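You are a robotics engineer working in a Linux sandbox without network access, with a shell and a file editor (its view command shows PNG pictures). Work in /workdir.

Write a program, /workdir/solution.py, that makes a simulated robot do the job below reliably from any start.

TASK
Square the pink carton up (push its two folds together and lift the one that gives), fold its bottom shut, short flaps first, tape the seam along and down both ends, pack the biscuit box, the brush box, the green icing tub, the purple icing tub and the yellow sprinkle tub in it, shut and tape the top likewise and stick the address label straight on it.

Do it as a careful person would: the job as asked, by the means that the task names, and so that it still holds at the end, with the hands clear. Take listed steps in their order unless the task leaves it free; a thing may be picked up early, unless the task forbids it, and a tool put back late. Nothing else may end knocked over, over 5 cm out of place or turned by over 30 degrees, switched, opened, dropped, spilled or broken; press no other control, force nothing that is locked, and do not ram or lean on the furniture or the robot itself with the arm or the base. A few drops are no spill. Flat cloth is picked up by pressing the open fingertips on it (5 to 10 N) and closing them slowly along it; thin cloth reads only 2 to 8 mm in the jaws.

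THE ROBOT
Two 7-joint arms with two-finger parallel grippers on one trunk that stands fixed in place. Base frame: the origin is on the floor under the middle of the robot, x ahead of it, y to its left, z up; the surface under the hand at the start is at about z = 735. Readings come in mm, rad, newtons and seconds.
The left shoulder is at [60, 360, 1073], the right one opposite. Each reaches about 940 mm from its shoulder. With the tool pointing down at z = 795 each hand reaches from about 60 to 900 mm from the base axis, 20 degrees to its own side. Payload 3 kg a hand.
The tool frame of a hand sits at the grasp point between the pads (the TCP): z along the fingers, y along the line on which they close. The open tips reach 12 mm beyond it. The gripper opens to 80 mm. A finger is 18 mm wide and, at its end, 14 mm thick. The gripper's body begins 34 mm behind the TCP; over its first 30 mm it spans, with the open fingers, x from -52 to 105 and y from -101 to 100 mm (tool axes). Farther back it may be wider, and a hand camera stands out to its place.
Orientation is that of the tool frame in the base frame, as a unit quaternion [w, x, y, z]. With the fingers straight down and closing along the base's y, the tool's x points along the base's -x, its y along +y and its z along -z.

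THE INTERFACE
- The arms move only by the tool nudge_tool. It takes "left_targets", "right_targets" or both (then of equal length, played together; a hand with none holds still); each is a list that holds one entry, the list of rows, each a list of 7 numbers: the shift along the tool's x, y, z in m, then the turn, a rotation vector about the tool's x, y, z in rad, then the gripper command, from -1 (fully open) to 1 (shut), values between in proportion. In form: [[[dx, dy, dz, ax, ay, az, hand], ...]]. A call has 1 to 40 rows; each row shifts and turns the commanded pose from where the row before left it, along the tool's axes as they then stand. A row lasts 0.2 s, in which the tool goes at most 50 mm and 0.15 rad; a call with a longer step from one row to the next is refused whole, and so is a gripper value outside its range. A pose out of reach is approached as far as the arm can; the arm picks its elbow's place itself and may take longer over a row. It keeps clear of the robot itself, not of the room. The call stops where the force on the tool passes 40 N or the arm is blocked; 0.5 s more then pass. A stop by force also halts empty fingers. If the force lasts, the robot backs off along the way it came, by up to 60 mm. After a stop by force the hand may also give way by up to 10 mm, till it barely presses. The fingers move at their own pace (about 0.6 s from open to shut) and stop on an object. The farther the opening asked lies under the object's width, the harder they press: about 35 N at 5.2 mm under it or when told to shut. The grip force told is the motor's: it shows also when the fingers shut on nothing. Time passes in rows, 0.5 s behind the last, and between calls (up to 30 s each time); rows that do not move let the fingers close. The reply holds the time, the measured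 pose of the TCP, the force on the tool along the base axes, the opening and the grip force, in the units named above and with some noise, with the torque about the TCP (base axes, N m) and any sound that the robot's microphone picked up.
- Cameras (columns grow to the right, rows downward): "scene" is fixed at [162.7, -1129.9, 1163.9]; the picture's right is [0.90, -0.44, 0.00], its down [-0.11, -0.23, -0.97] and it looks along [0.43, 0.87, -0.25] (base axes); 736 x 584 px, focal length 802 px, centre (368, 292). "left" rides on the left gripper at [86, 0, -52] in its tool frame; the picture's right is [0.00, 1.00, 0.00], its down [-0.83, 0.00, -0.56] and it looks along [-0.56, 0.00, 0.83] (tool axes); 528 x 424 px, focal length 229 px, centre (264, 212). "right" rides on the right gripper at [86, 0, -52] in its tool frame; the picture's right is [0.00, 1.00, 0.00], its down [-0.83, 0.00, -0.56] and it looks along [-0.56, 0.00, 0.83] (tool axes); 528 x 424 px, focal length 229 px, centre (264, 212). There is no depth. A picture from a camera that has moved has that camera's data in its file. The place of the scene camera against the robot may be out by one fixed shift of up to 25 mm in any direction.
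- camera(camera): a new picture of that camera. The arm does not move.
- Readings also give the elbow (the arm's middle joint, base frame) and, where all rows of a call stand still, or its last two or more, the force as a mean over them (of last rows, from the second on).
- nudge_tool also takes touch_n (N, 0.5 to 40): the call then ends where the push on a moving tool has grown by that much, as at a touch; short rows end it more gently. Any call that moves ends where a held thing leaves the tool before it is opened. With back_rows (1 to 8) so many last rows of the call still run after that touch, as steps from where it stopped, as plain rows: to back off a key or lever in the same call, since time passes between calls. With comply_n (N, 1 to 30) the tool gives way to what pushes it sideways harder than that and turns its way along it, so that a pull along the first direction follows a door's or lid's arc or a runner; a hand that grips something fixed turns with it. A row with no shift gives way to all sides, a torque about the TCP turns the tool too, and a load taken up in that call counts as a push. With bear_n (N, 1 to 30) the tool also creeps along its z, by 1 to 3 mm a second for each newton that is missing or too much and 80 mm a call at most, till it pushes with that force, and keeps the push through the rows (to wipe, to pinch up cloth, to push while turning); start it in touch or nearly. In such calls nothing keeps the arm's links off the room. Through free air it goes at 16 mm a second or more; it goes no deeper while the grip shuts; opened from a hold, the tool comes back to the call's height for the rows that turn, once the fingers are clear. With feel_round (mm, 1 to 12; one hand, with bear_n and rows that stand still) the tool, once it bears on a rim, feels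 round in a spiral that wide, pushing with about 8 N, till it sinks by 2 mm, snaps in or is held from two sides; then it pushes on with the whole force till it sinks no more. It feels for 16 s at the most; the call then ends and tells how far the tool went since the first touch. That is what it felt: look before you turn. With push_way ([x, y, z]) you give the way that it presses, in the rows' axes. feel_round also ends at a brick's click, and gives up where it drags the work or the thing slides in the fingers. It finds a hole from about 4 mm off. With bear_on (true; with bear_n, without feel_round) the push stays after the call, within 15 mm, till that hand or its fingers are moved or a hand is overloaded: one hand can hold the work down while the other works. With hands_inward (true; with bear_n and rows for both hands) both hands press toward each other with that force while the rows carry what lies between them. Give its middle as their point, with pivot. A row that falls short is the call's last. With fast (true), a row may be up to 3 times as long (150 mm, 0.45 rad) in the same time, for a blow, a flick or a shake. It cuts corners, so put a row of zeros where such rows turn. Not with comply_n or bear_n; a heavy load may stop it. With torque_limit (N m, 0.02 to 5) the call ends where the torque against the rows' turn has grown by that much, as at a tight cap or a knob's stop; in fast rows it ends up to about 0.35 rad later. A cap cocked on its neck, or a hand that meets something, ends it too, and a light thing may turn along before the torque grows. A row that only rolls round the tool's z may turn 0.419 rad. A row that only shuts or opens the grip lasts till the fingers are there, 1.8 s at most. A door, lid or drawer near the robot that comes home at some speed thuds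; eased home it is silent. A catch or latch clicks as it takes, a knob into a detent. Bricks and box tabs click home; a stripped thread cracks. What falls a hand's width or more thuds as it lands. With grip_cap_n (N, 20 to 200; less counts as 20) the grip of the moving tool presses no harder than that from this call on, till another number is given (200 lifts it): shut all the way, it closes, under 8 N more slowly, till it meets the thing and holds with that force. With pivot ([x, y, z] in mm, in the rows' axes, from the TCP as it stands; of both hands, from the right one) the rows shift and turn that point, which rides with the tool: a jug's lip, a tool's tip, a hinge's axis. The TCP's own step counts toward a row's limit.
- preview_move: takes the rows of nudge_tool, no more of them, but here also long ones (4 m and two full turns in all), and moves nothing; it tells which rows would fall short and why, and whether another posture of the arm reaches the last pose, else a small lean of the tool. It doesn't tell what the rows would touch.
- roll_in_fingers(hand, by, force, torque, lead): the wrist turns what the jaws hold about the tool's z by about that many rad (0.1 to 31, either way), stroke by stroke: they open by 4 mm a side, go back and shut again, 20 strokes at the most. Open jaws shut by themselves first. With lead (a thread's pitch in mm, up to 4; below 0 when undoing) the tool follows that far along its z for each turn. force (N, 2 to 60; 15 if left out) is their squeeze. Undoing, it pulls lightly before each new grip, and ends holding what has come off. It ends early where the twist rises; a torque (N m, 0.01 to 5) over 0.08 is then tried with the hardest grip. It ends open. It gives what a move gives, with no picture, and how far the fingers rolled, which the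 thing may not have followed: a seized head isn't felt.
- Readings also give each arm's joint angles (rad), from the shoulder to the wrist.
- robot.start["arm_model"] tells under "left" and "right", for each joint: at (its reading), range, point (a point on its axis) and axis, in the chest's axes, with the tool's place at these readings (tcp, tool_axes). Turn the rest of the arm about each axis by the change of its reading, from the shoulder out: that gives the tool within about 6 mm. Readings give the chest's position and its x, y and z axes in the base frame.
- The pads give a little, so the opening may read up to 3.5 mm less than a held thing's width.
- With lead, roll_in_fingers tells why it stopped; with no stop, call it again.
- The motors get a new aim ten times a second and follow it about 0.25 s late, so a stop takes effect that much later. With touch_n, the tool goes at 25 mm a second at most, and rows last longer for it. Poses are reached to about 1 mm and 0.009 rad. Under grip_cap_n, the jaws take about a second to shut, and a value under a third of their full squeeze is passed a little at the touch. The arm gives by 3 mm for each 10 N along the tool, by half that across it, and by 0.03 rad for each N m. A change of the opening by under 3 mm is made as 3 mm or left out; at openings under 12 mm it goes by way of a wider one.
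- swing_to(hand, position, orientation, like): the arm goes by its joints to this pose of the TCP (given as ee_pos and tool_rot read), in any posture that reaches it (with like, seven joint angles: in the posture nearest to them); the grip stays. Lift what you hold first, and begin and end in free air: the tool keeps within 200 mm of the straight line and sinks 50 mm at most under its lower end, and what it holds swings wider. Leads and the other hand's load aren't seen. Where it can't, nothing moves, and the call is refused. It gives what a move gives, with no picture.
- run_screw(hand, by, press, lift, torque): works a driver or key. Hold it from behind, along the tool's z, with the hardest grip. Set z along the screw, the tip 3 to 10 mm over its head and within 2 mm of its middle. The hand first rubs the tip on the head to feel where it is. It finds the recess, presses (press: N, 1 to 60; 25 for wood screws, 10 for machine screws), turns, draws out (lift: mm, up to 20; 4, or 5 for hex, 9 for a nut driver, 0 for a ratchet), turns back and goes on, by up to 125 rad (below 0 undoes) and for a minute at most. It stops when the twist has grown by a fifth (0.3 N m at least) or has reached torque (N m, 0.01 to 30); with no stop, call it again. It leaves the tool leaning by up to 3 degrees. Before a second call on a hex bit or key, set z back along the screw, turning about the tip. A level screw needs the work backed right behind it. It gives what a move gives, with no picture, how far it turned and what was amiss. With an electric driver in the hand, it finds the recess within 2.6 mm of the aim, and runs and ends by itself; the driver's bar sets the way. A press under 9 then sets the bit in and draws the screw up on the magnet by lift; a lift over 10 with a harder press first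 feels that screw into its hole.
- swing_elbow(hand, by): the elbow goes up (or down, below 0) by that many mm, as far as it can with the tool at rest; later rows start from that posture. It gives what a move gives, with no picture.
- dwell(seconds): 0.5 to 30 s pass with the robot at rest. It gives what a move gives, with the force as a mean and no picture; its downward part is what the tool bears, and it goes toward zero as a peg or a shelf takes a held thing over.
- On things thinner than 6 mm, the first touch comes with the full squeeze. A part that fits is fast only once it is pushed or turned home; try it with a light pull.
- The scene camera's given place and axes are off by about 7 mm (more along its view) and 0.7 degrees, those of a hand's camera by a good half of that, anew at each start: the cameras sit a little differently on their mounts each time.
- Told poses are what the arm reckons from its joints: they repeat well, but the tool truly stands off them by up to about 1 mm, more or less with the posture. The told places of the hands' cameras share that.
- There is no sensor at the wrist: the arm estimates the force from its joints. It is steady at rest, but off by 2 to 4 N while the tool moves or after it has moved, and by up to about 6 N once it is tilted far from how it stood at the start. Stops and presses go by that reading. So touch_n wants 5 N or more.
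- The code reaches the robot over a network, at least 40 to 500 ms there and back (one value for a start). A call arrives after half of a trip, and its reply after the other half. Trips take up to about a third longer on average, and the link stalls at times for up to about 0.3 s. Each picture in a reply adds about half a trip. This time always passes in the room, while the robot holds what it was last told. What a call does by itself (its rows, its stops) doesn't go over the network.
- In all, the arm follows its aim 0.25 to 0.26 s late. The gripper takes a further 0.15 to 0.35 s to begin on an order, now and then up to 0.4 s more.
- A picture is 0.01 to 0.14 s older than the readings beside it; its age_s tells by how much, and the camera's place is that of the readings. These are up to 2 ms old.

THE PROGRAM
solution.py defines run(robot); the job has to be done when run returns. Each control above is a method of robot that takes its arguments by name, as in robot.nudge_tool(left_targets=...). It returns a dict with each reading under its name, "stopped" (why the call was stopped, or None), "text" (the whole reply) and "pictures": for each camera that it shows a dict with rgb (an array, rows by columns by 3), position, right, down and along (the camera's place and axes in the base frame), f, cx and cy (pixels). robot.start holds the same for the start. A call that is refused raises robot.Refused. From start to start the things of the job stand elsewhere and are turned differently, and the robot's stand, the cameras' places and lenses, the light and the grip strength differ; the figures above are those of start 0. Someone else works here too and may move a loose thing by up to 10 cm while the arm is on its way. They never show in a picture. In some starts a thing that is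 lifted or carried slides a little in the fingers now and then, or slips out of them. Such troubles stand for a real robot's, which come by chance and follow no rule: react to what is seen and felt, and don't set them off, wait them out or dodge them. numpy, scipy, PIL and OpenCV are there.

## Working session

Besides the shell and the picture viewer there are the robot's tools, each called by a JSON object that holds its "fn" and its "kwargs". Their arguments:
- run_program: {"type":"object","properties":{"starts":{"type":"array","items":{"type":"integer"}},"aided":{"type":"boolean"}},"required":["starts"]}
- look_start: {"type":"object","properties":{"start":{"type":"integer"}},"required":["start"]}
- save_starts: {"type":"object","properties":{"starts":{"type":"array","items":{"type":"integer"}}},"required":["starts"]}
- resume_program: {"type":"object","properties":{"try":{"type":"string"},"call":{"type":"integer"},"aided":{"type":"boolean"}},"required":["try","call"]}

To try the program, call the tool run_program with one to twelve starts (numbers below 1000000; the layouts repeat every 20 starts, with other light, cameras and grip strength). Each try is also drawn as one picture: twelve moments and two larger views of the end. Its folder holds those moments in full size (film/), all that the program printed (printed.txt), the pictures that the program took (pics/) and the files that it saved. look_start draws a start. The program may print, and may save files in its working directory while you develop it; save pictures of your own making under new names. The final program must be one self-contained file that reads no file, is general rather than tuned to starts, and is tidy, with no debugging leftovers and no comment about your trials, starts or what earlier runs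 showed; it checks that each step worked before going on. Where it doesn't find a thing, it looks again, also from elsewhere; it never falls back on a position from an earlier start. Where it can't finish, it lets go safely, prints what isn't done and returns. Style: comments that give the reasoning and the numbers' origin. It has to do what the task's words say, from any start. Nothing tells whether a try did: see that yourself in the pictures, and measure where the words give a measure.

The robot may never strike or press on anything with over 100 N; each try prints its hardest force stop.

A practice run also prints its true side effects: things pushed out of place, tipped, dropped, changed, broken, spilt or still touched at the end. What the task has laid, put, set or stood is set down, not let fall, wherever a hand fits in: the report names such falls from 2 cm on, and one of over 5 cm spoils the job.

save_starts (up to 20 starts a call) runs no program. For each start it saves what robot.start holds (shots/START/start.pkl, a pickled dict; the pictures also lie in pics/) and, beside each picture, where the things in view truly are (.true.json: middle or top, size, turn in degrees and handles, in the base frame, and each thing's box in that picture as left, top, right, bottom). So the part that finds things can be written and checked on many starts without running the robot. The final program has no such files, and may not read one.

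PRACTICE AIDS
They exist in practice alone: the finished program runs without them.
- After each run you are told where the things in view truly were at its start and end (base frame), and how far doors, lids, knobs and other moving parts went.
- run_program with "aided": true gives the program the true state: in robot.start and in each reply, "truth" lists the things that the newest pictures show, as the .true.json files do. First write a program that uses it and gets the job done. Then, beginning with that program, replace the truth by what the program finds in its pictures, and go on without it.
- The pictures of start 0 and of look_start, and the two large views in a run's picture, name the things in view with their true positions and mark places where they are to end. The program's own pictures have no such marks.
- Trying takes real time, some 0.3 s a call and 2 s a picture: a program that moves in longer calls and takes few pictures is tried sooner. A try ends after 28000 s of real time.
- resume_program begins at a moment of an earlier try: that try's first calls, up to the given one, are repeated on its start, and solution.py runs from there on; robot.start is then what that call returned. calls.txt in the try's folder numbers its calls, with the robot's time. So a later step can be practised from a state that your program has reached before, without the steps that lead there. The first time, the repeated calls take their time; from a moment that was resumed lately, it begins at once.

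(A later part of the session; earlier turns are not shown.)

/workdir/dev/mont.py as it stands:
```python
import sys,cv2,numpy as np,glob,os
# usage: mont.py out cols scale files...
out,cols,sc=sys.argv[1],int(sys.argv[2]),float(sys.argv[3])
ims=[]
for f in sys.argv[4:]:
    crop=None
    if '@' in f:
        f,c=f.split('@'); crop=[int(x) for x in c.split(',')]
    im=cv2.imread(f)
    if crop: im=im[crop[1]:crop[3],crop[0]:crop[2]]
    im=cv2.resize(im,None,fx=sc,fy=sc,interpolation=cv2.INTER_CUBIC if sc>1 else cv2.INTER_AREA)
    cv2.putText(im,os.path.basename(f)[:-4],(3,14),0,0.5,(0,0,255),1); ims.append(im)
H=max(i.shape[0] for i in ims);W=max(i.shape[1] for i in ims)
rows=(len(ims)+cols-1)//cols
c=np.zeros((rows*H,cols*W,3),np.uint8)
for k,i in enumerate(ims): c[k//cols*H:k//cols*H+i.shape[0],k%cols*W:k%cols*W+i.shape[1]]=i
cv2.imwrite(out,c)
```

{"fn": "run_program", "kwargs": {"starts": [2,3,4,5,7,8,9,10]}}

```text
start 2: the program ran to its end; ended at 234 s after 121 calls; force stops 0; side effects: none; picture: runs/099_start2/film.png
truly, at the start (base frame, mm): pink carton middle [515.0, 115.0, 737.0], turned -90.0 degrees; biscuit box middle [782.0, 221.0, 752.0], turned -108.0 degrees; pink carton inside top [470.0, 115.0, 813.0], turned -90.0 degrees; brush box middle [704.0, -9.0, 745.0], turned -72.0 degrees; green icing tub middle [723.0, -145.0, 753.0], turned 170.0 degrees; purple icing tub middle [518.0, 286.0, 753.0], turned -159.0 degrees; yellow sprinkle tub middle [407.0, 414.0, 753.0], turned -58.0 degrees; address label middle [630.0, 345.0, 810.0], turned -90.0 degrees; label feeder middle [656.0, 345.0, 772.0], turned -90.0 degrees; red tape gun middle [554.0, -286.0, 764.0], turned 10.0 degrees; pink carton left bottom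 flap middle [430.0, 145.0, 743.0], turned to 0.0 degrees (shut 90.0, open 0.0); pink carton left wall middle [515.0, 145.0, 743.0], turned to 2.0 degrees (shut 90.0, open 0.0); pink carton left top flap middle [600.0, 145.0, 743.0], turned to 0.0 degrees (shut 90.0, open 0.0); pink carton front bottom flap middle [426.0, 115.0, 737.0], turned to 0.0 degrees (shut 90.0, open 0.0); pink carton front top flap middle [604.0, 115.0, 737.0], turned to 0.0 degrees (shut 90.0, open 0.0)
truly, at the end (base frame, mm): pink carton middle [421.0, -27.0, 861.0], turned -89.0 degrees; biscuit box middle [782.0, 221.0, 752.0], turned -108.0 degrees; pink carton inside top [498.0, -25.0, 906.0], turned -89.0 degrees; brush box middle [704.0, -9.0, 745.0], turned -72.0 degrees; green icing tub middle [723.0, -145.0, 753.0], turned 170.0 degrees; purple icing tub middle [518.0, 286.0, 753.0], turned -159.0 degrees; yellow sprinkle tub middle [407.0, 414.0, 753.0], turned -58.0 degrees; address label middle [630.0, 345.0, 810.0], turned -90.0 degrees; pink carton left bottom flap middle [495.0, 41.0, 907.0], turned to 91.6 degrees (shut 90.0, open 0.0); pink carton right bottom flap middle [500.0, -97.0, 908.0], turned to 91.0 degrees (shut 90.0, open 0.0); pink carton front bottom flap middle [449.0, -26.0, 938.0], turned to 47.2 degrees (shut 90.0, open 0.0); pink carton left wall middle [496.0, 79.0, 861.0], turned to 87.8 degrees (shut 90.0, open 0.0); pink carton right wall middle [500.0, -135.0, 861.0], turned to 87.8 degrees (shut 90.0, open 0.0); pink carton back bottom flap middle [549.0, -30.0, 941.0], turned to 41.7 degrees (shut 90.0, open 0.0); pink carton back wall middle [575.0, -29.0, 861.0], turned to 92.2 degrees (shut 90.0, open 0.0); pink carton left top flap middle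 [496.0, 79.0, 777.0], turned to 0.0 degrees (shut 90.0, open 0.0)
truly, parts that move: pink carton left bottom flap turns from 90 (shut) to 0 (open) degrees: 0 at the start, 0 to 152.4 on the way, 91.6 at the end; pink carton left wall turns from 90 (shut) to 0 (open) degrees: 2 at the start, 2 to 135 on the way, 87.8 at the end; pink carton left top flap turns from 90 (shut) to 0 (open) degrees: 0 at the start, 0 to 0 on the way, 0 at the end; pink carton front bottom flap turns from 90 (shut) to 0 (open) degrees: 0 at the start, -100.6 to 88.9 on the way, 47.2 at the end; pink carton front top flap turns from 90 (shut) to 0 (open) degrees: 0 at the start, 0 to 1 on the way, 1 at the end; pink carton back wall turns from 90 (shut) to 0 (open) degrees: 178 at the start, 45 to 178 on the way, 92.2 at the end; pink carton back bottom flap turns from 90 (shut) to 0 (open) degrees: 0 at the start, -99.5 to 83.2 on the way, 41.7 at the end; pink carton right wall turns from 90 (shut) to 0 (open) degrees: 2 at the start, 2 to 135 on the way, 87.8 at the end
k 0.4 True tcp [ 615.7 -232.4 1127.7] edge 365 carton moved [-0.4 15.8  0. ] gun [ 250.2 -257.1  197.8] [#121 t=234]
The carton is packed, taped and labelled. [#121 t=234]

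start 3: the program ran to its end; ended at 263 s after 126 calls; force stops 0; side effects: none; picture: runs/099_start3/film.png
truly, at the start (base frame, mm): biscuit box middle [783.0, 119.0, 752.0], turned 71.0 degrees; pink carton inside top [532.0, 60.0, 813.0], turned -108.0 degrees; brush box middle [743.0, -155.0, 745.0], turned -101.0 degrees; green icing tub middle [659.0, -251.0, 753.0], turned -113.0 degrees; purple icing tub middle [682.0, 390.0, 753.0], turned -175.0 degrees; yellow sprinkle tub middle [530.0, 249.0, 753.0], turned 26.0 degrees; address label middle [728.0, 268.0, 810.0], turned -99.0 degrees; pink carton back wall middle [529.0, -96.0, 746.0], turned to 178.0 degrees (shut 90.0, open 0.0); pink carton back top flap middle [614.0, -123.0, 746.0], turned to 0.0 degrees (shut 90.0, open 0.0); pink carton right wall middle [520.0, -125.0, 739.0], turned to 2.0 degrees (shut 90.0, open 0.0); pink carton right top flap middle [601.0, -150.0, 739.0], turned to -0.0 degrees (shut 90.0, open 0.0); pink carton back bottom flap middle [445.0, -69.0, 746.0], turned to 0.0 degrees (shut 90.0, open 0.0); pink carton right bottom flap middle [439.0, -99.0, 739.0], turned to -0.0 degrees (shut 90.0, open 0.0); red tape gun middle [611.0, -379.0, 764.0], turned 4.0 degrees; pink carton front top flap middle [659.0, 20.0, 737.0], turned to 0.0 degrees (shut 90.0, open 0.0); pink carton left bottom flap middle [503.0, 101.0, 743.0], turned to 0.0 degrees (shut 90.0, open 0.0)
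truly, at the end (base frame, mm): pink carton middle [432.0, -46.0, 861.0], turned -88.0 degrees; biscuit box middle [783.0, 119.0, 752.0], turned 71.0 degrees; brush box middle [743.0, -155.0, 745.0], turned -101.0 degrees; green icing tub middle [662.0, -249.0, 753.0], turned -116.0 degrees; purple icing tub middle [682.0, 390.0, 753.0], turned -175.0 degrees; yellow sprinkle tub middle [530.0, 249.0, 753.0], turned 26.0 degrees; address label middle [728.0, 268.0, 810.0], turned -99.0 degrees; pink carton right bottom flap middle [511.0, -114.0, 906.0], turned to 92.7 degrees (shut 90.0, open 0.0); pink carton right wall middle [512.0, -152.0, 861.0], turned to 88.8 degrees (shut 90.0, open 0.0); pink carton front bottom flap middle [460.0, -45.0, 938.0], turned to 46.9 degrees (shut 90.0, open 0.0); pink carton back bottom flap middle [559.0, -45.0, 940.0], turned to 43.7 degrees (shut 90.0, open 0.0); pink carton left bottom flap middle [506.0, 23.0, 908.0], turned to 90.5 degrees (shut 90.0, open 0.0); pink carton left wall middle [506.0, 61.0, 861.0], turned to 88.8 degrees (shut 90.0, open 0.0); pink carton back wall middle [585.0, -45.0, 861.0], turned to 91.2 degrees (shut 90.0, open 0.0); pink carton right top flap middle [512.0, -152.0, 777.0], turned to -0.0 degrees (shut 90.0, open 0.0); red tape gun middle [663.0, -397.0, 764.0], turned 62.0 degrees
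truly, parts that move: pink carton back wall turns from 90 (shut) to 0 (open) degrees: 178 at the start, 45 to 178 on the way, 91.2 at the end; pink carton back top flap turns from 90 (shut) to 0 (open) degrees: 0 at the start, -0.1 to 1 on the way, 0.6 at the end; pink carton right wall turns from 90 (shut) to 0 (open) degrees: 2 at the start, 2 to 135 on the way, 88.8 at the end; pink carton right top flap turns from 90 (shut) to 0 (open) degrees: -0 at the start, -0 to -0 on the way, -0 at the end; pink carton back bottom flap turns from 90 (shut) to 0 (open) degrees: 0 at the start, -99 to 84.9 on the way, 43.7 at the end; pink carton right bottom flap turns from 90 (shut) to 0 (open) degrees: -0 at the start, -0 to 153.9 on the way, 92.7 at the end; pink carton front top flap turns from 90 (shut) to 0 (open) degrees: 0 at the start, 0 to 1 on the way, 0.7 at the end; pink carton left bottom flap turns from 90 (shut) to 0 (open) degrees: 0 at the start, 0 to 150.3 on the way, 90.5 at the end
k 0.8 True tcp [ 626.6 -225.2 1191.3] edge 402 carton moved [0.  0.2 0. ] gun [ 632.1 -489.7   61.4] [#126 t=261]
The carton is packed, taped and labelled. [#126 t=261]

start 4: the program ran to its end; ended at 234 s after 116 calls; force stops 0; side effects: none; picture: runs/099_start4/film.png
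truly, at the start (base frame, mm): pink carton middle [505.0, 48.0, 737.0], turned -88.0 degrees; biscuit box middle [765.0, 119.0, 752.0], turned -30.0 degrees; pink carton inside top [460.0, 46.0, 813.0], turned -88.0 degrees; brush box middle [735.0, -85.0, 745.0], turned -105.0 degrees; green icing tub middle [747.0, -213.0, 753.0], turned -69.0 degrees; purple icing tub middle [537.0, 416.0, 753.0], turned -84.0 degrees; yellow sprinkle tub middle [409.0, 281.0, 753.0], turned -60.0 degrees; address label middle [744.0, 262.0, 810.0], turned -62.0 degrees; pink carton back top flap middle [600.0, -98.0, 746.0], turned to 0.0 degrees (shut 90.0, open 0.0); pink carton right top flap middle [597.0, -128.0, 739.0], turned to -0.0 degrees (shut 90.0, open 0.0); pink carton back wall middle [511.0, -102.0, 746.0], turned to 178.0 degrees (shut 90.0, open 0.0); pink carton right wall middle [513.0, -132.0, 739.0], turned to 2.0 degrees (shut 90.0, open 0.0); pink carton back bottom flap middle [423.0, -106.0, 746.0], turned to 0.0 degrees (shut 90.0, open 0.0); pink carton right bottom flap middle [428.0, -136.0, 739.0], turned to -0.0 degrees (shut 90.0, open 0.0); pink carton front top flap middle [594.0, 52.0, 737.0], turned to 0.0 degrees (shut 90.0, open 0.0); red tape gun middle [541.0, -348.0, 764.0], turned 9.0 degrees
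truly, at the end (base frame, mm): pink carton middle [431.0, -45.0, 861.0], turned -88.0 degrees; biscuit box middle [765.0, 119.0, 752.0], turned -30.0 degrees; pink carton inside top [508.0, -43.0, 906.0], turned -88.0 degrees; brush box middle [735.0, -85.0, 745.0], turned -105.0 degrees; green icing tub middle [799.0, -306.0, 753.0], turned 141.0 degrees; purple icing tub middle [537.0, 416.0, 753.0], turned -84.0 degrees; yellow sprinkle tub middle [409.0, 281.0, 753.0], turned -60.0 degrees; address label middle [744.0, 262.0, 810.0], turned -62.0 degrees; pink carton right bottom flap middle [511.0, -114.0, 907.0], turned to 92.5 degrees (shut 90.0, open 0.0); pink carton right wall middle [511.0, -152.0, 861.0], turned to 88.0 degrees (shut 90.0, open 0.0); pink carton front bottom flap middle [459.0, -44.0, 938.0], turned to 48.1 degrees (shut 90.0, open 0.0); pink carton back bottom flap middle [560.0, -46.0, 941.0], turned to 39.8 degrees (shut 90.0, open 0.0); pink carton left bottom flap middle [504.0, 23.0, 907.0], turned to 91.3 degrees (shut 90.0, open 0.0); pink carton left wall middle [504.0, 62.0, 861.0], turned to 88.0 degrees (shut 90.0, open 0.0); pink carton back wall middle [585.0, -45.0, 861.0], turned to 92.0 degrees (shut 90.0, open 0.0); pink carton right top flap middle [511.0, -152.0, 777.0], turned to -0.0 degrees (shut 90.0, open 0.0)
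truly, parts that move: pink carton back top flap turns from 90 (shut) to 0 (open) degrees: 0 at the start, -0.2 to 0.5 on the way, 0.2 at the end; pink carton right top flap turns from 90 (shut) to 0 (open) degrees: -0 at the start, -0 to -0 on the way, -0 at the end; pink carton back wall turns from 90 (shut) to 0 (open) degrees: 178 at the start, 45 to 178 on the way, 92 at the end; pink carton right wall turns from 90 (shut) to 0 (open) degrees: 2 at the start, 2 to 135 on the way, 88 at the end; pink carton back bottom flap turns from 90 (shut) to 0 (open) degrees: 0 at the start, -99.5 to 81.3 on the way, 39.8 at the end; pink carton right bottom flap turns from 90 (shut) to 0 (open) degrees: -0 at the start, -0 to 153.7 on the way, 92.5 at the end; pink carton front top flap turns from 90 (shut) to 0 (open) degrees: 0 at the start, 0 to 1.2 on the way, 1.2 at the end; pink carton left wall turns from 90 (shut) to 0 (open) degrees: 2 at the start, 2 to 135 on the way, 88 at the end
k 0.6 True tcp [ 632.1 -228.8 1164.5] edge 358 carton moved [0.2 0.7 0. ] gun [ 602.7 -517.8   45.2] [#116 t=233]
The carton is packed, taped and labelled. [#116 t=233]

start 5: the program ran to its end; ended at 244 s after 128 calls; force stops 0; side effects: none; picture: runs/099_start5/film.png
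truly, at the start (base frame, mm): pink carton middle [582.0, 13.0, 737.0], turned -93.0 degrees; biscuit box middle [791.0, 118.0, 752.0], turned 52.0 degrees; pink carton inside top [538.0, 15.0, 813.0], turned -93.0 degrees; brush box middle [781.0, -79.0, 745.0], turned -85.0 degrees; green icing tub middle [745.0, -205.0, 753.0], turned -90.0 degrees; purple icing tub middle [542.0, 406.0, 753.0], turned -15.0 degrees; yellow sprinkle tub middle [443.0, 236.0, 753.0], turned -104.0 degrees; address label middle [642.0, 274.0, 810.0], turned -82.0 degrees; label feeder middle [668.0, 278.0, 772.0], turned -82.0 degrees; pink carton back wall middle [575.0, -137.0, 746.0], turned to 178.0 degrees (shut 90.0, open 0.0); pink carton right wall middle [574.0, -167.0, 739.0], turned to 2.0 degrees (shut 90.0, open 0.0); pink carton back top flap middle [664.0, -141.0, 746.0], turned to 0.0 degrees (shut 90.0, open 0.0); red tape gun middle [594.0, -317.0, 764.0], turned 4.0 degrees; pink carton back bottom flap middle [486.0, -132.0, 746.0], turned to 0.0 degrees (shut 90.0, open 0.0); pink carton right bottom flap middle [489.0, -163.0, 739.0], turned to -0.0 degrees (shut 90.0, open 0.0); pink carton left wall middle [584.0, 43.0, 743.0], turned to 2.0 degrees (shut 90.0, open 0.0)
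truly, at the end (base frame, mm): pink carton middle [419.0, -30.0, 861.0], turned -89.0 degrees; biscuit box middle [791.0, 118.0, 752.0], turned 52.0 degrees; pink carton inside top [496.0, -28.0, 906.0], turned -89.0 degrees; brush box middle [781.0, -79.0, 745.0], turned -85.0 degrees; green icing tub middle [745.0, -205.0, 753.0], turned -90.0 degrees; purple icing tub middle [542.0, 406.0, 753.0], turned -15.0 degrees; yellow sprinkle tub middle [443.0, 236.0, 753.0], turned -104.0 degrees; address label middle [642.0, 274.0, 810.0], turned -82.0 degrees; pink carton right bottom flap middle [497.0, -96.0, 907.0], turned to 91.8 degrees (shut 90.0, open 0.0); pink carton right wall middle [498.0, -134.0, 861.0], turned to 90.4 degrees (shut 90.0, open 0.0); pink carton front bottom flap middle [447.0, -29.0, 938.0], turned to 48.3 degrees (shut 90.0, open 0.0); pink carton back bottom flap middle [545.0, -26.0, 939.0], turned to 45.2 degrees (shut 90.0, open 0.0); pink carton left bottom flap middle [495.0, 41.0, 907.0], turned to 91.2 degrees (shut 90.0, open 0.0); pink carton left wall middle [494.0, 79.0, 861.0], turned to 90.4 degrees (shut 90.0, open 0.0); red tape gun middle [589.0, -273.0, 764.0], turned -29.0 degrees; pink carton right top flap middle [498.0, -134.0, 777.0], turned to -0.0 degrees (shut 90.0, open 0.0)
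truly, parts that move: pink carton back wall turns from 90 (shut) to 0 (open) degrees: 178 at the start, 45 to 178 on the way, 89.6 at the end; pink carton right wall turns from 90 (shut) to 0 (open) degrees: 2 at the start, 2 to 135 on the way, 90.4 at the end; pink carton back top flap turns from 90 (shut) to 0 (open) degrees: 0 at the start, 0 to 1 on the way, 0.9 at the end; pink carton back bottom flap turns from 90 (shut) to 0 (open) degrees: 0 at the start, -100.2 to 86.8 on the way, 45.2 at the end; pink carton right bottom flap turns from 90 (shut) to 0 (open) degrees: -0 at the start, -0 to 152.6 on the way, 91.8 at the end; pink carton left wall turns from 90 (shut) to 0 (open) degrees: 2 at the start, 2 to 135 on the way, 90.4 at the end; pink carton front top flap turns from 90 (shut) to 0 (open) degrees: 0 at the start, -0.2 to 1.1 on the way, 0.5 at the end; pink carton left bottom flap turns from 90 (shut) to 0 (open) degrees: 0 at the start, 0 to 151.7 on the way, 91.2 at the end
k 0.6 True tcp [ 635.9 -226.6 1163.5] edge 428 carton moved [-14.6  19.3   0. ] gun [ 498.1 -243.7  -29.3] [#128 t=243]
The carton is packed, taped and labelled. [#128 t=243]

start 7: the program ran to its end; ended at 291 s after 133 calls; force stops 0; side effects: none; picture: runs/099_start7/film.png
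truly, at the start (base frame, mm): pink carton middle [511.0, -37.0, 737.0], turned -99.0 degrees; biscuit box middle [737.0, 85.0, 752.0], turned -171.0 degrees; pink carton inside top [467.0, -30.0, 813.0], turned -99.0 degrees; brush box middle [689.0, -72.0, 745.0], turned -107.0 degrees; green icing tub middle [684.0, -264.0, 753.0], turned -84.0 degrees; purple icing tub middle [487.0, 361.0, 753.0], turned 73.0 degrees; yellow sprinkle tub middle [449.0, 212.0, 753.0], turned 30.0 degrees; address label middle [636.0, 270.0, 810.0], turned -117.0 degrees; pink carton back wall middle [487.0, -185.0, 746.0], turned to 178.0 degrees (shut 90.0, open 0.0); pink carton right wall middle [482.0, -215.0, 739.0], turned to 2.0 degrees (shut 90.0, open 0.0); pink carton back top flap middle [575.0, -199.0, 746.0], turned to 0.0 degrees (shut 90.0, open 0.0); pink carton back bottom flap middle [399.0, -171.0, 746.0], turned to 0.0 degrees (shut 90.0, open 0.0); pink carton right top flap middle [566.0, -228.0, 739.0], turned to -0.0 degrees (shut 90.0, open 0.0); pink carton right bottom flap middle [398.0, -201.0, 739.0], turned to -0.0 degrees (shut 90.0, open 0.0); red tape gun middle [531.0, -378.0, 764.0], turned 3.0 degrees; label feeder middle [659.0, 258.0, 772.0], turned -117.0 degrees
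truly, at the end (base frame, mm): pink carton middle [433.0, -45.0, 861.0], turned -89.0 degrees; biscuit box middle [737.0, 85.0, 752.0], turned -171.0 degrees; pink carton inside top [510.0, -43.0, 906.0], turned -89.0 degrees; brush box middle [689.0, -72.0, 745.0], turned -107.0 degrees; green icing tub middle [693.0, -279.0, 753.0], turned -81.0 degrees; purple icing tub middle [487.0, 361.0, 753.0], turned 73.0 degrees; yellow sprinkle tub middle [449.0, 212.0, 753.0], turned 30.0 degrees; address label middle [636.0, 270.0, 810.0], turned -117.0 degrees; pink carton left bottom flap middle [508.0, 24.0, 907.0], turned to 91.6 degrees (shut 90.0, open 0.0); pink carton right bottom flap middle [513.0, -113.0, 907.0], turned to 91.9 degrees (shut 90.0, open 0.0); pink carton left wall middle [508.0, 62.0, 861.0], turned to 88.6 degrees (shut 90.0, open 0.0); pink carton right wall middle [513.0, -151.0, 861.0], turned to 88.6 degrees (shut 90.0, open 0.0); red tape gun middle [508.0, -218.0, 784.0], turned -7.0 degrees; pink carton front bottom flap middle [461.0, -44.0, 938.0], turned to 46.8 degrees (shut 90.0, open 0.0)
truly, parts that move: pink carton back wall turns from 90 (shut) to 0 (open) degrees: 178 at the start, 45 to 178 on the way, 91.4 at the end; pink carton right wall turns from 90 (shut) to 0 (open) degrees: 2 at the start, 2 to 135 on the way, 88.6 at the end; pink carton back top flap turns from 90 (shut) to 0 (open) degrees: 0 at the start, 0 to 0.5 on the way, 0.2 at the end; pink carton back bottom flap turns from 90 (shut) to 0 (open) degrees: 0 at the start, -100 to 85.2 on the way, 43.4 at the end; pink carton right top flap turns from 90 (shut) to 0 (open) degrees: -0 at the start, -0 to -0 on the way, -0 at the end; pink carton right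 bottom flap turns from 90 (shut) to 0 (open) degrees: -0 at the start, -0 to 152.5 on the way, 91.9 at the end; pink carton front top flap turns from 90 (shut) to 0 (open) degrees: 0 at the start, 0 to 1 on the way, 1 at the end; pink carton left bottom flap turns from 90 (shut) to 0 (open) degrees: 0 at the start, 0 to 152.1 on the way, 91.6 at the end
k 0.6 True tcp [ 632.8 -230.1 1168.1] edge 349 carton moved [-0.2 -0.3  0. ] gun False [#133 t=290]
The carton is packed, taped and labelled. [#133 t=290]

start 8: the program ran to its end; ended at 326 s after 134 calls; force stops 0; side effects: none; picture: runs/099_start8/film.png
truly, at the start (base frame, mm): pink carton middle [482.0, 47.0, 737.0], turned -64.0 degrees; biscuit box middle [813.0, 81.0, 752.0], turned 113.0 degrees; pink carton inside top [441.0, 27.0, 813.0], turned -64.0 degrees; brush box middle [711.0, 24.0, 745.0], turned -96.0 degrees; green icing tub middle [657.0, -261.0, 753.0], turned -125.0 degrees; purple icing tub middle [635.0, 215.0, 753.0], turned 71.0 degrees; yellow sprinkle tub middle [439.0, 226.0, 753.0], turned 100.0 degrees; address label middle [726.0, 233.0, 810.0], turned -98.0 degrees; pink carton right wall middle [560.0, -116.0, 739.0], turned to 2.0 degrees (shut 90.0, open 0.0); pink carton right top flap middle [636.0, -79.0, 739.0], turned to -0.0 degrees (shut 90.0, open 0.0); pink carton back wall middle [547.0, -89.0, 746.0], turned to 178.0 degrees (shut 90.0, open 0.0); red tape gun middle [562.0, -398.0, 764.0], turned 9.0 degrees; carton leaflet middle [882.0, -215.0, 868.0], turned -94.0 degrees; pink carton left top flap middle [545.0, 110.0, 743.0], turned to 0.0 degrees (shut 90.0, open 0.0); pink carton back top flap middle [627.0, -50.0,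 746.0], turned to 0.0 degrees (shut 90.0, open 0.0); pink carton right bottom flap middle [483.0, -152.0, 739.0], turned to -0.0 degrees (shut 90.0, open 0.0)
truly, at the end (base frame, mm): pink carton middle [435.0, -45.0, 861.0], turned -88.0 degrees; biscuit box middle [813.0, 81.0, 752.0], turned 113.0 degrees; brush box middle [711.0, 24.0, 745.0], turned -96.0 degrees; green icing tub middle [673.0, -262.0, 753.0], turned -117.0 degrees; purple icing tub middle [635.0, 215.0, 753.0], turned 71.0 degrees; yellow sprinkle tub middle [439.0, 226.0, 753.0], turned 100.0 degrees; address label middle [726.0, 233.0, 810.0], turned -98.0 degrees; pink carton left bottom flap middle [509.0, 24.0, 908.0], turned to 91.0 degrees (shut 90.0, open 0.0); pink carton right bottom flap middle [515.0, -113.0, 907.0], turned to 91.5 degrees (shut 90.0, open 0.0); pink carton left wall middle [509.0, 63.0, 861.0], turned to 88.4 degrees (shut 90.0, open 0.0); pink carton right wall middle [516.0, -151.0, 861.0], turned to 88.4 degrees (shut 90.0, open 0.0); red tape gun middle [543.0, -367.0, 762.0], turned 61.0 degrees; pink carton front bottom flap middle [462.0, -44.0, 940.0], turned to 44.1 degrees (shut 90.0, open 0.0)
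truly, parts that move: pink carton right wall turns from 90 (shut) to 0 (open) degrees: 2 at the start, 2 to 135 on the way, 88.4 at the end; pink carton right top flap turns from 90 (shut) to 0 (open) degrees: -0 at the start, -0 to -0 on the way, -0 at the end; pink carton back wall turns from 90 (shut) to 0 (open) degrees: 178 at the start, 45 to 178 on the way, 91.6 at the end; pink carton left top flap turns from 90 (shut) to 0 (open) degrees: 0 at the start, 0 to 0 on the way, -0 at the end; pink carton back top flap turns from 90 (shut) to 0 (open) degrees: 0 at the start, -0.1 to 1.3 on the way, 1.2 at the end; pink carton right bottom flap turns from 90 (shut) to 0 (open) degrees: -0 at the start, -0 to 151.7 on the way, 91.5 at the end; pink carton back bottom flap turns from 90 (shut) to 0 (open) degrees: 0 at the start, -99.9 to 86.3 on the way, 45 at the end; pink carton left wall turns from 90 (shut) to 0 (open) degrees: 2 at the start, 2 to 135 on the way, 88.4 at the end
k 0.6 True tcp [ 634.5 -228.4 1165.4] edge 364 carton moved [0.1 0.5 0. ] gun False [#134 t=325]
The carton is packed, taped and labelled. [#134 t=325]

start 9: the program ran to its end; ended at 303 s after 128 calls; force stops 0; side effects: none; picture: runs/099_start9/film.png
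truly, at the start (base frame, mm): pink carton middle [492.0, -9.0, 737.0], turned -101.0 degrees; biscuit box middle [481.0, 167.0, 752.0], turned 172.0 degrees; pink carton inside top [448.0, -1.0, 813.0], turned -101.0 degrees; brush box middle [648.0, -118.0, 745.0], turned -92.0 degrees; green icing tub middle [659.0, -236.0, 753.0], turned -72.0 degrees; purple icing tub middle [345.0, 348.0, 753.0], turned 124.0 degrees; yellow sprinkle tub middle [465.0, 302.0, 753.0], turned -63.0 degrees; address label middle [590.0, 284.0, 810.0], turned -53.0 degrees; pink carton back top flap middle [550.0, -174.0, 746.0], turned to 0.0 degrees (shut 90.0, open 0.0); carton leaflet middle [839.0, -273.0, 868.0], turned -100.0 degrees; label feeder middle [611.0, 299.0, 772.0], turned -53.0 degrees; pink carton right top flap middle [541.0, -202.0, 739.0], turned to -0.0 degrees (shut 90.0, open 0.0); pink carton front top flap middle [579.0, -26.0, 737.0], turned to 0.0 degrees (shut 90.0, open 0.0); pink carton left top flap middle [581.0, 4.0, 743.0], turned to 0.0 degrees (shut 90.0, open 0.0); pink carton back wall middle [463.0, -157.0, 746.0], turned to 178.0 degrees (shut 90.0, open 0.0); pink carton right wall middle [457.0, -186.0, 739.0], turned to 2.0 degrees (shut 90.0, open 0.0)
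truly, at the end (base frame, mm): pink carton middle [365.0, -96.0, 861.0], turned -88.0 degrees; biscuit box middle [481.0, 167.0, 752.0], turned 172.0 degrees; pink carton inside top [441.0, -93.0, 906.0], turned -88.0 degrees; brush box middle [648.0, -118.0, 745.0], turned -92.0 degrees; green icing tub middle [659.0, -236.0, 753.0], turned -72.0 degrees; purple icing tub middle [345.0, 348.0, 753.0], turned 124.0 degrees; yellow sprinkle tub middle [465.0, 302.0, 753.0], turned -63.0 degrees; address label middle [590.0, 284.0, 810.0], turned -53.0 degrees; pink carton right bottom flap middle [445.0, -164.0, 907.0], turned to 92.3 degrees (shut 90.0, open 0.0); pink carton left bottom flap middle [438.0, -27.0, 907.0], turned to 91.1 degrees (shut 90.0, open 0.0); pink carton back bottom flap middle [492.0, -95.0, 939.0], turned to 44.7 degrees (shut 90.0, open 0.0); pink carton right wall middle [446.0, -202.0, 861.0], turned to 88.4 degrees (shut 90.0, open 0.0); pink carton left wall middle [437.0, 12.0, 861.0], turned to 88.4 degrees (shut 90.0, open 0.0); pink carton front bottom flap middle [392.0, -95.0, 939.0], turned to 46.2 degrees (shut 90.0, open 0.0); pink carton back wall middle [518.0, -94.0, 861.0], turned to 91.6 degrees (shut 90.0, open 0.0); label feeder middle [611.0, 299.0, 772.0], turned -53.0 degrees
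truly, parts that move: pink carton back top flap turns from 90 (shut) to 0 (open) degrees: 0 at the start, -0.2 to 0.9 on the way, 0.9 at the end; pink carton right top flap turns from 90 (shut) to 0 (open) degrees: -0 at the start, -0 to -0 on the way, -0 at the end; pink carton front top flap turns from 90 (shut) to 0 (open) degrees: 0 at the start, -0.2 to 1.3 on the way, 0.3 at the end; pink carton left top flap turns from 90 (shut) to 0 (open) degrees: 0 at the start, 0 to 0 on the way, -0 at the end; pink carton back wall turns from 90 (shut) to 0 (open) degrees: 178 at the start, 45 to 178 on the way, 91.6 at the end; pink carton right wall turns from 90 (shut) to 0 (open) degrees: 2 at the start, 2 to 135 on the way, 88.4 at the end; pink carton left wall turns from 90 (shut) to 0 (open) degrees: 2 at the start, 2 to 135 on the way, 88.4 at the end; pink carton right bottom flap turns from 90 (shut) to 0 (open) degrees: -0 at the start, -0 to 153.1 on the way, 92.3 at the end
k 0.8 True tcp [ 562.9 -268.8 1194.2] edge 328 carton moved [0.1 0.1 0. ] gun [ 448.2 -570.7  121.7] [#128 t=302]
The carton is packed, taped and labelled. [#128 t=302]

start 10: the program ran to its end; ended at 221 s after 120 calls; force stops 0; side effects: none; picture: runs/099_start10/film.png
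truly, at the start (base frame, mm): pink carton middle [496.0, 6.0, 737.0], turned -77.0 degrees; biscuit box middle [721.0, 78.0, 752.0], turned 157.0 degrees; pink carton inside top [452.0, -4.0, 813.0], turned -77.0 degrees; brush box middle [739.0, -78.0, 745.0], turned -86.0 degrees; green icing tub middle [715.0, -246.0, 753.0], turned -58.0 degrees; purple icing tub middle [460.0, 202.0, 753.0], turned -175.0 degrees; yellow sprinkle tub middle [556.0, 318.0, 753.0], turned 103.0 degrees; address label middle [662.0, 273.0, 810.0], turned -82.0 degrees; pink carton back top flap middle [617.0, -119.0, 746.0], turned to 0.0 degrees (shut 90.0, open 0.0); pink carton right top flap middle [620.0, -149.0, 739.0], turned to -0.0 degrees (shut 90.0, open 0.0); pink carton back wall middle [530.0, -139.0, 746.0], turned to 178.0 degrees (shut 90.0, open 0.0); pink carton right wall middle [537.0, -169.0, 739.0], turned to 2.0 degrees (shut 90.0, open 0.0); pink carton back bottom flap middle [444.0, -160.0, 746.0], turned to 0.0 degrees (shut 90.0, open 0.0); pink carton front top flap middle [582.0, 27.0, 737.0], turned to 0.0 degrees (shut 90.0, open 0.0); pink carton right bottom flap middle [455.0, -188.0, 739.0], turned to -0.0 degrees (shut 90.0, open 0.0); pink carton left top flap middle [571.0, 55.0, 743.0], turned to 0.0 degrees (shut 90.0, open 0.0)
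truly, at the end (base frame, mm): pink carton middle [432.0, -44.0, 861.0], turned -89.0 degrees; biscuit box middle [721.0, 78.0, 752.0], turned 157.0 degrees; brush box middle [739.0, -78.0, 745.0], turned -86.0 degrees; green icing tub middle [715.0, -246.0, 753.0], turned -58.0 degrees; purple icing tub middle [460.0, 202.0, 753.0], turned -175.0 degrees; yellow sprinkle tub middle [556.0, 318.0, 753.0], turned 103.0 degrees; address label middle [662.0, 273.0, 810.0], turned -82.0 degrees; pink carton right bottom flap middle [511.0, -114.0, 907.0], turned to 91.7 degrees (shut 90.0, open 0.0); pink carton right wall middle [510.0, -152.0, 861.0], turned to 88.1 degrees (shut 90.0, open 0.0); pink carton front bottom flap middle [459.0, -43.0, 939.0], turned to 44.7 degrees (shut 90.0, open 0.0); pink carton back bottom flap middle [561.0, -47.0, 941.0], turned to 41.0 degrees (shut 90.0, open 0.0); pink carton left bottom flap middle [507.0, 24.0, 907.0], turned to 91.8 degrees (shut 90.0, open 0.0); pink carton left wall middle [508.0, 62.0, 861.0], turned to 88.1 degrees (shut 90.0, open 0.0); pink carton back wall middle [586.0, -47.0, 861.0], turned to 91.9 degrees (shut 90.0, open 0.0); pink carton right top flap middle [510.0, -152.0, 777.0], turned to -0.0 degrees (shut 90.0, open 0.0); red tape gun middle [504.0, -458.0, 764.0], turned 45.0 degrees
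truly, parts that move: pink carton back top flap turns from 90 (shut) to 0 (open) degrees: 0 at the start, -0.1 to 0.7 on the way, 0.5 at the end; pink carton right top flap turns from 90 (shut) to 0 (open) degrees: -0 at the start, -0 to -0 on the way, -0 at the end; pink carton back wall turns from 90 (shut) to 0 (open) degrees: 178 at the start, 45 to 178 on the way, 91.9 at the end; pink carton right wall turns from 90 (shut) to 0 (open) degrees: 2 at the start, 2 to 135 on the way, 88.1 at the end; pink carton back bottom flap turns from 90 (shut) to 0 (open) degrees: 0 at the start, -99.9 to 82.7 on the way, 41 at the end; pink carton front top flap turns from 90 (shut) to 0 (open) degrees: 0 at the start, 0 to 1.5 on the way, 0.9 at the end; pink carton right bottom flap turns from 90 (shut) to 0 (open) degrees: -0 at the start, -0 to 152.4 on the way, 91.7 at the end; pink carton left top flap turns from 90 (shut) to 0 (open) degrees: 0 at the start, 0 to 0 on the way, -0 at the end
k 0.4 True tcp [ 621.9 -236.1 1125.8] edge 362 carton moved [-0.2  0.   0. ] gun [ 449.1 -538.2   45.4] [#120 t=221]
The carton is packed, taped and labelled. [#120 t=221]
```

```bash
cd /workdir; grep -A1 "open_tube<square_up L" runs/099_start8/log.txt | grep -v "^--" | sed -n 3,12p | cut -c1-150; for s in 2 7 8 9; do ls runs/099_start$s/film/* | tail -1; done > /tmp/l; python3 dev/mont.py v/m.png 2 0.9 $(cat /tmp/l); grep -n "^def find(" -B2 -A42 src/d_eyes.py; grep -n "^def note" -A22 src/d_eyes.py; grep -n "^def close_in" -A22 src/d_eyes.py
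```

```text
#25 43s open_tube<square_up L[430 161 750] F[ 1  0 -2] w49.9 R[ 580 -154  760] F[1 1 0] w80.0
      elbow [ 247.1  277.1 1327.2] [ 0.4  0.4  0.1  2.6 -0.   0.1 -0.6] apart 199
#26 49s open_tube<square_up L[434 151 749] F[-5  9  4] w49.9 R[ 566 -124  838] F[ 4 -9  6] w80.0
      elbow [ 249.   273.  1324.9] [ 0.4  0.4  0.1  2.6 -0.   0.1 -0.6] apart 166
#27 56s open_tube<square_up L[450 120 750] F[-3 10  5] w49.9 R[542 -75 902] F[ 2 -8 10] w80.0
      elbow [ 255.1  264.  1317.1] [ 0.4  0.5  0.1  2.5 -0.   0.1 -0.6] apart 79
#28 59s open_tube<square_up L[427 168 950] F[1 0 1] w49.9 R[542 -75 903] F[ 0  0 11] w80.0
      elbow [  65.9  345.1 1399.1] [ 0.3 -0.2  0.1  2.7  0.1  0.6 -0.7] apart 123
#29 65s open_tube<square_up L[427 168 949] F[1 0 1] w49.9 R[501  12 862] F[ 2 -2  4] w80.0
      elbow [  65.9  345.1 1399.1] [ 0.3 -0.2  0.1  2.7  0.1  0.6 -0.7] apart 50
106-
107-
108:def find(b, name, views):
109-    """Fits a loose thing, where it was or else wherever its colour shows. The label points away from the robot."""
110-    shape, colour, height, length, width = sought(name)
111-
112-    def scaled(numbers, eye):
113-        # From near by, a few millimetres of doubt in the camera's height make some percent of the size.
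114-        return {colour: [solid + (solid - vec(*numbers[:2], 0)) * vec(1, 1, 0) * numbers[3] / 100 for solid in solids]
115-                for colour, solids in shape(numbers[:3], eye).items()}
116-
117-    def guesses(views):
118-        if name in b.places:
119-            yield np.r_[b.places[name], 0]
120-        for place in search(views, colour, height, length, width, np.arange(-90, 90, 8) if length > width else [0]):
121-            yield np.r_[place, 0]
122-            if name == 'tape gun':                     # once dropped, it may point any way
123-                yield np.r_[place + vec(0, 0, 180), 0]
124-
125-    # Pale patches abound, so they have to fit better. What other things hide from most views has to fit well in one.
126-    attempts = [(views, 0.62 if colour in ('cream', 'white') else 0.45)] + [([view], 0.8) for view in views[:0:-1]]
127-    for some, least in attempts:
128-        numbers, merit = best_fit(some, scaled, guesses(some), vec(30, 30, 20, 1.5), least)
129-        b.fallen.pop(name, None)
130-        if length == width and name in b.taken:        # a tub that has been dropped may lie on its side
131-            turned = (guess + vec(0, 0, turn, 0) for guess in guesses(some) for turn in range(0, 180, 30))
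132-            lying, more = best_fit(some, fallen_shape(colour), turned, vec(30, 30, 30, 2), least, 0.9)
133-            if more > 1.6 * merit:                     # from near by the right shape explains three times as much
134-                numbers, b.fallen[name] = vec(*lying[:2], 0), lying[2] + 180 * (lying[3] < 0)
135-        if numbers is not None:
136-            note(b, name, numbers[:3])
137-            return True
138-    return False
139-
140-
141-def close_in(b, hand, name, way_for):
142-    """Comes down by all but the last pose of the thing's way, looking from each. Returns the way as it is then."""
143-    for stage in range(len(way_for(b.places[name])) - 1):
144-        for _ in range(3):
145-            before = b.places[name]
146-            b.move(hand, way_for(before)[stage], step=30)
147-            if not find(b, name, look(b, hand)):
148-                raise Trouble(f'the {name} is not seen')
149-            off = np.hypot(*(b.places[name] - before)[:2])
150-            if off > 20:
93:def note(b, name, place):
94-    def block(ahead, aside, *size):
95-        return *(place[:2] + rot(Z, place[2])[:2, :2] @ vec(ahead, aside)), place[2], *size
96-
97-    b.places[name] = place
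98-    if name == 'tape gun':                             # handle, roll and head
99-        b.blocks[name] = [block(10, 0, 70, 14, TABLE + 45, 5), block(133, 27, 53, 53, TABLE + 58, 53),
100-                          block(215, -15, 33, 30, TABLE + 58, 10)]
101-    elif name == 'label':                              # with its feeder
102-        b.blocks[name] = [block(14, 0, 71, 60, FEEDER_TOP, 0)]
103-    else:
104-        length, width, height, _ = GOODS[name]
105-        b.blocks[name] = [block(0, 0, length / 2, width / 2, TABLE + height, width / 2 * (length == width))]
106-
107-
108-def find(b, name, views):
109-    """Fits a loose thing, where it was or else wherever its colour shows. The label points away from the robot."""
110-    shape, colour, height, length, width = sought(name)
111-
112-    def scaled(numbers, eye):
113-        # From near by, a few millimetres of doubt in the camera's height make some percent of the size.
114-        return {colour: [solid + (solid - vec(*numbers[:2], 0)) * vec(1, 1, 0) * numbers[3] / 100 for solid in solids]
115-                for colour, solids in shape(numbers[:3], eye).items()}
141:def close_in(b, hand, name, way_for):
142-    """Comes down by all but the last pose of the thing's way, looking from each. Returns the way as it is then."""
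143-    for stage in range(len(way_for(b.places[name])) - 1):
144-        for _ in range(3):
145-            before = b.places[name]
146-            b.move(hand, way_for(before)[stage], step=30)
147-            if not find(b, name, look(b, hand)):
148-                raise Trouble(f'the {name} is not seen')
149-            off = np.hypot(*(b.places[name] - before)[:2])
150-            if off > 20:
151-                raise Trouble(f'the {name} has been moved')
152-            if off < 6:
153-                break
154-    return way_for(b.places[name])
155-
156-
157-def viewpoints(b):
158-    """Both hands' poses for looking the work over; the first two are turned so that errors of the mounts show."""
159-    x, y = b.blocks['carton'][0][:2] if 'carton' in b.blocks else (HOME['left'][0][0], 0)
160-    lift = 0 if b.lessons == 0 else 70
161-    for ahead, aside, z, turn in ((-20, 190, 1040, 70), (90, 190, 1010, -35), (130, 250, 1100, 0), (-60, 380, 1100, 30)):
162-        yield {hand: [(vec(np.clip(x + ahead, 430, 730), np.clip(y + side * aside, -430, 400), z + lift),
163-                       rot(Z, -side * turn) @ DOWN)] for hand, side in zip(HANDS, (1, -1))}
```

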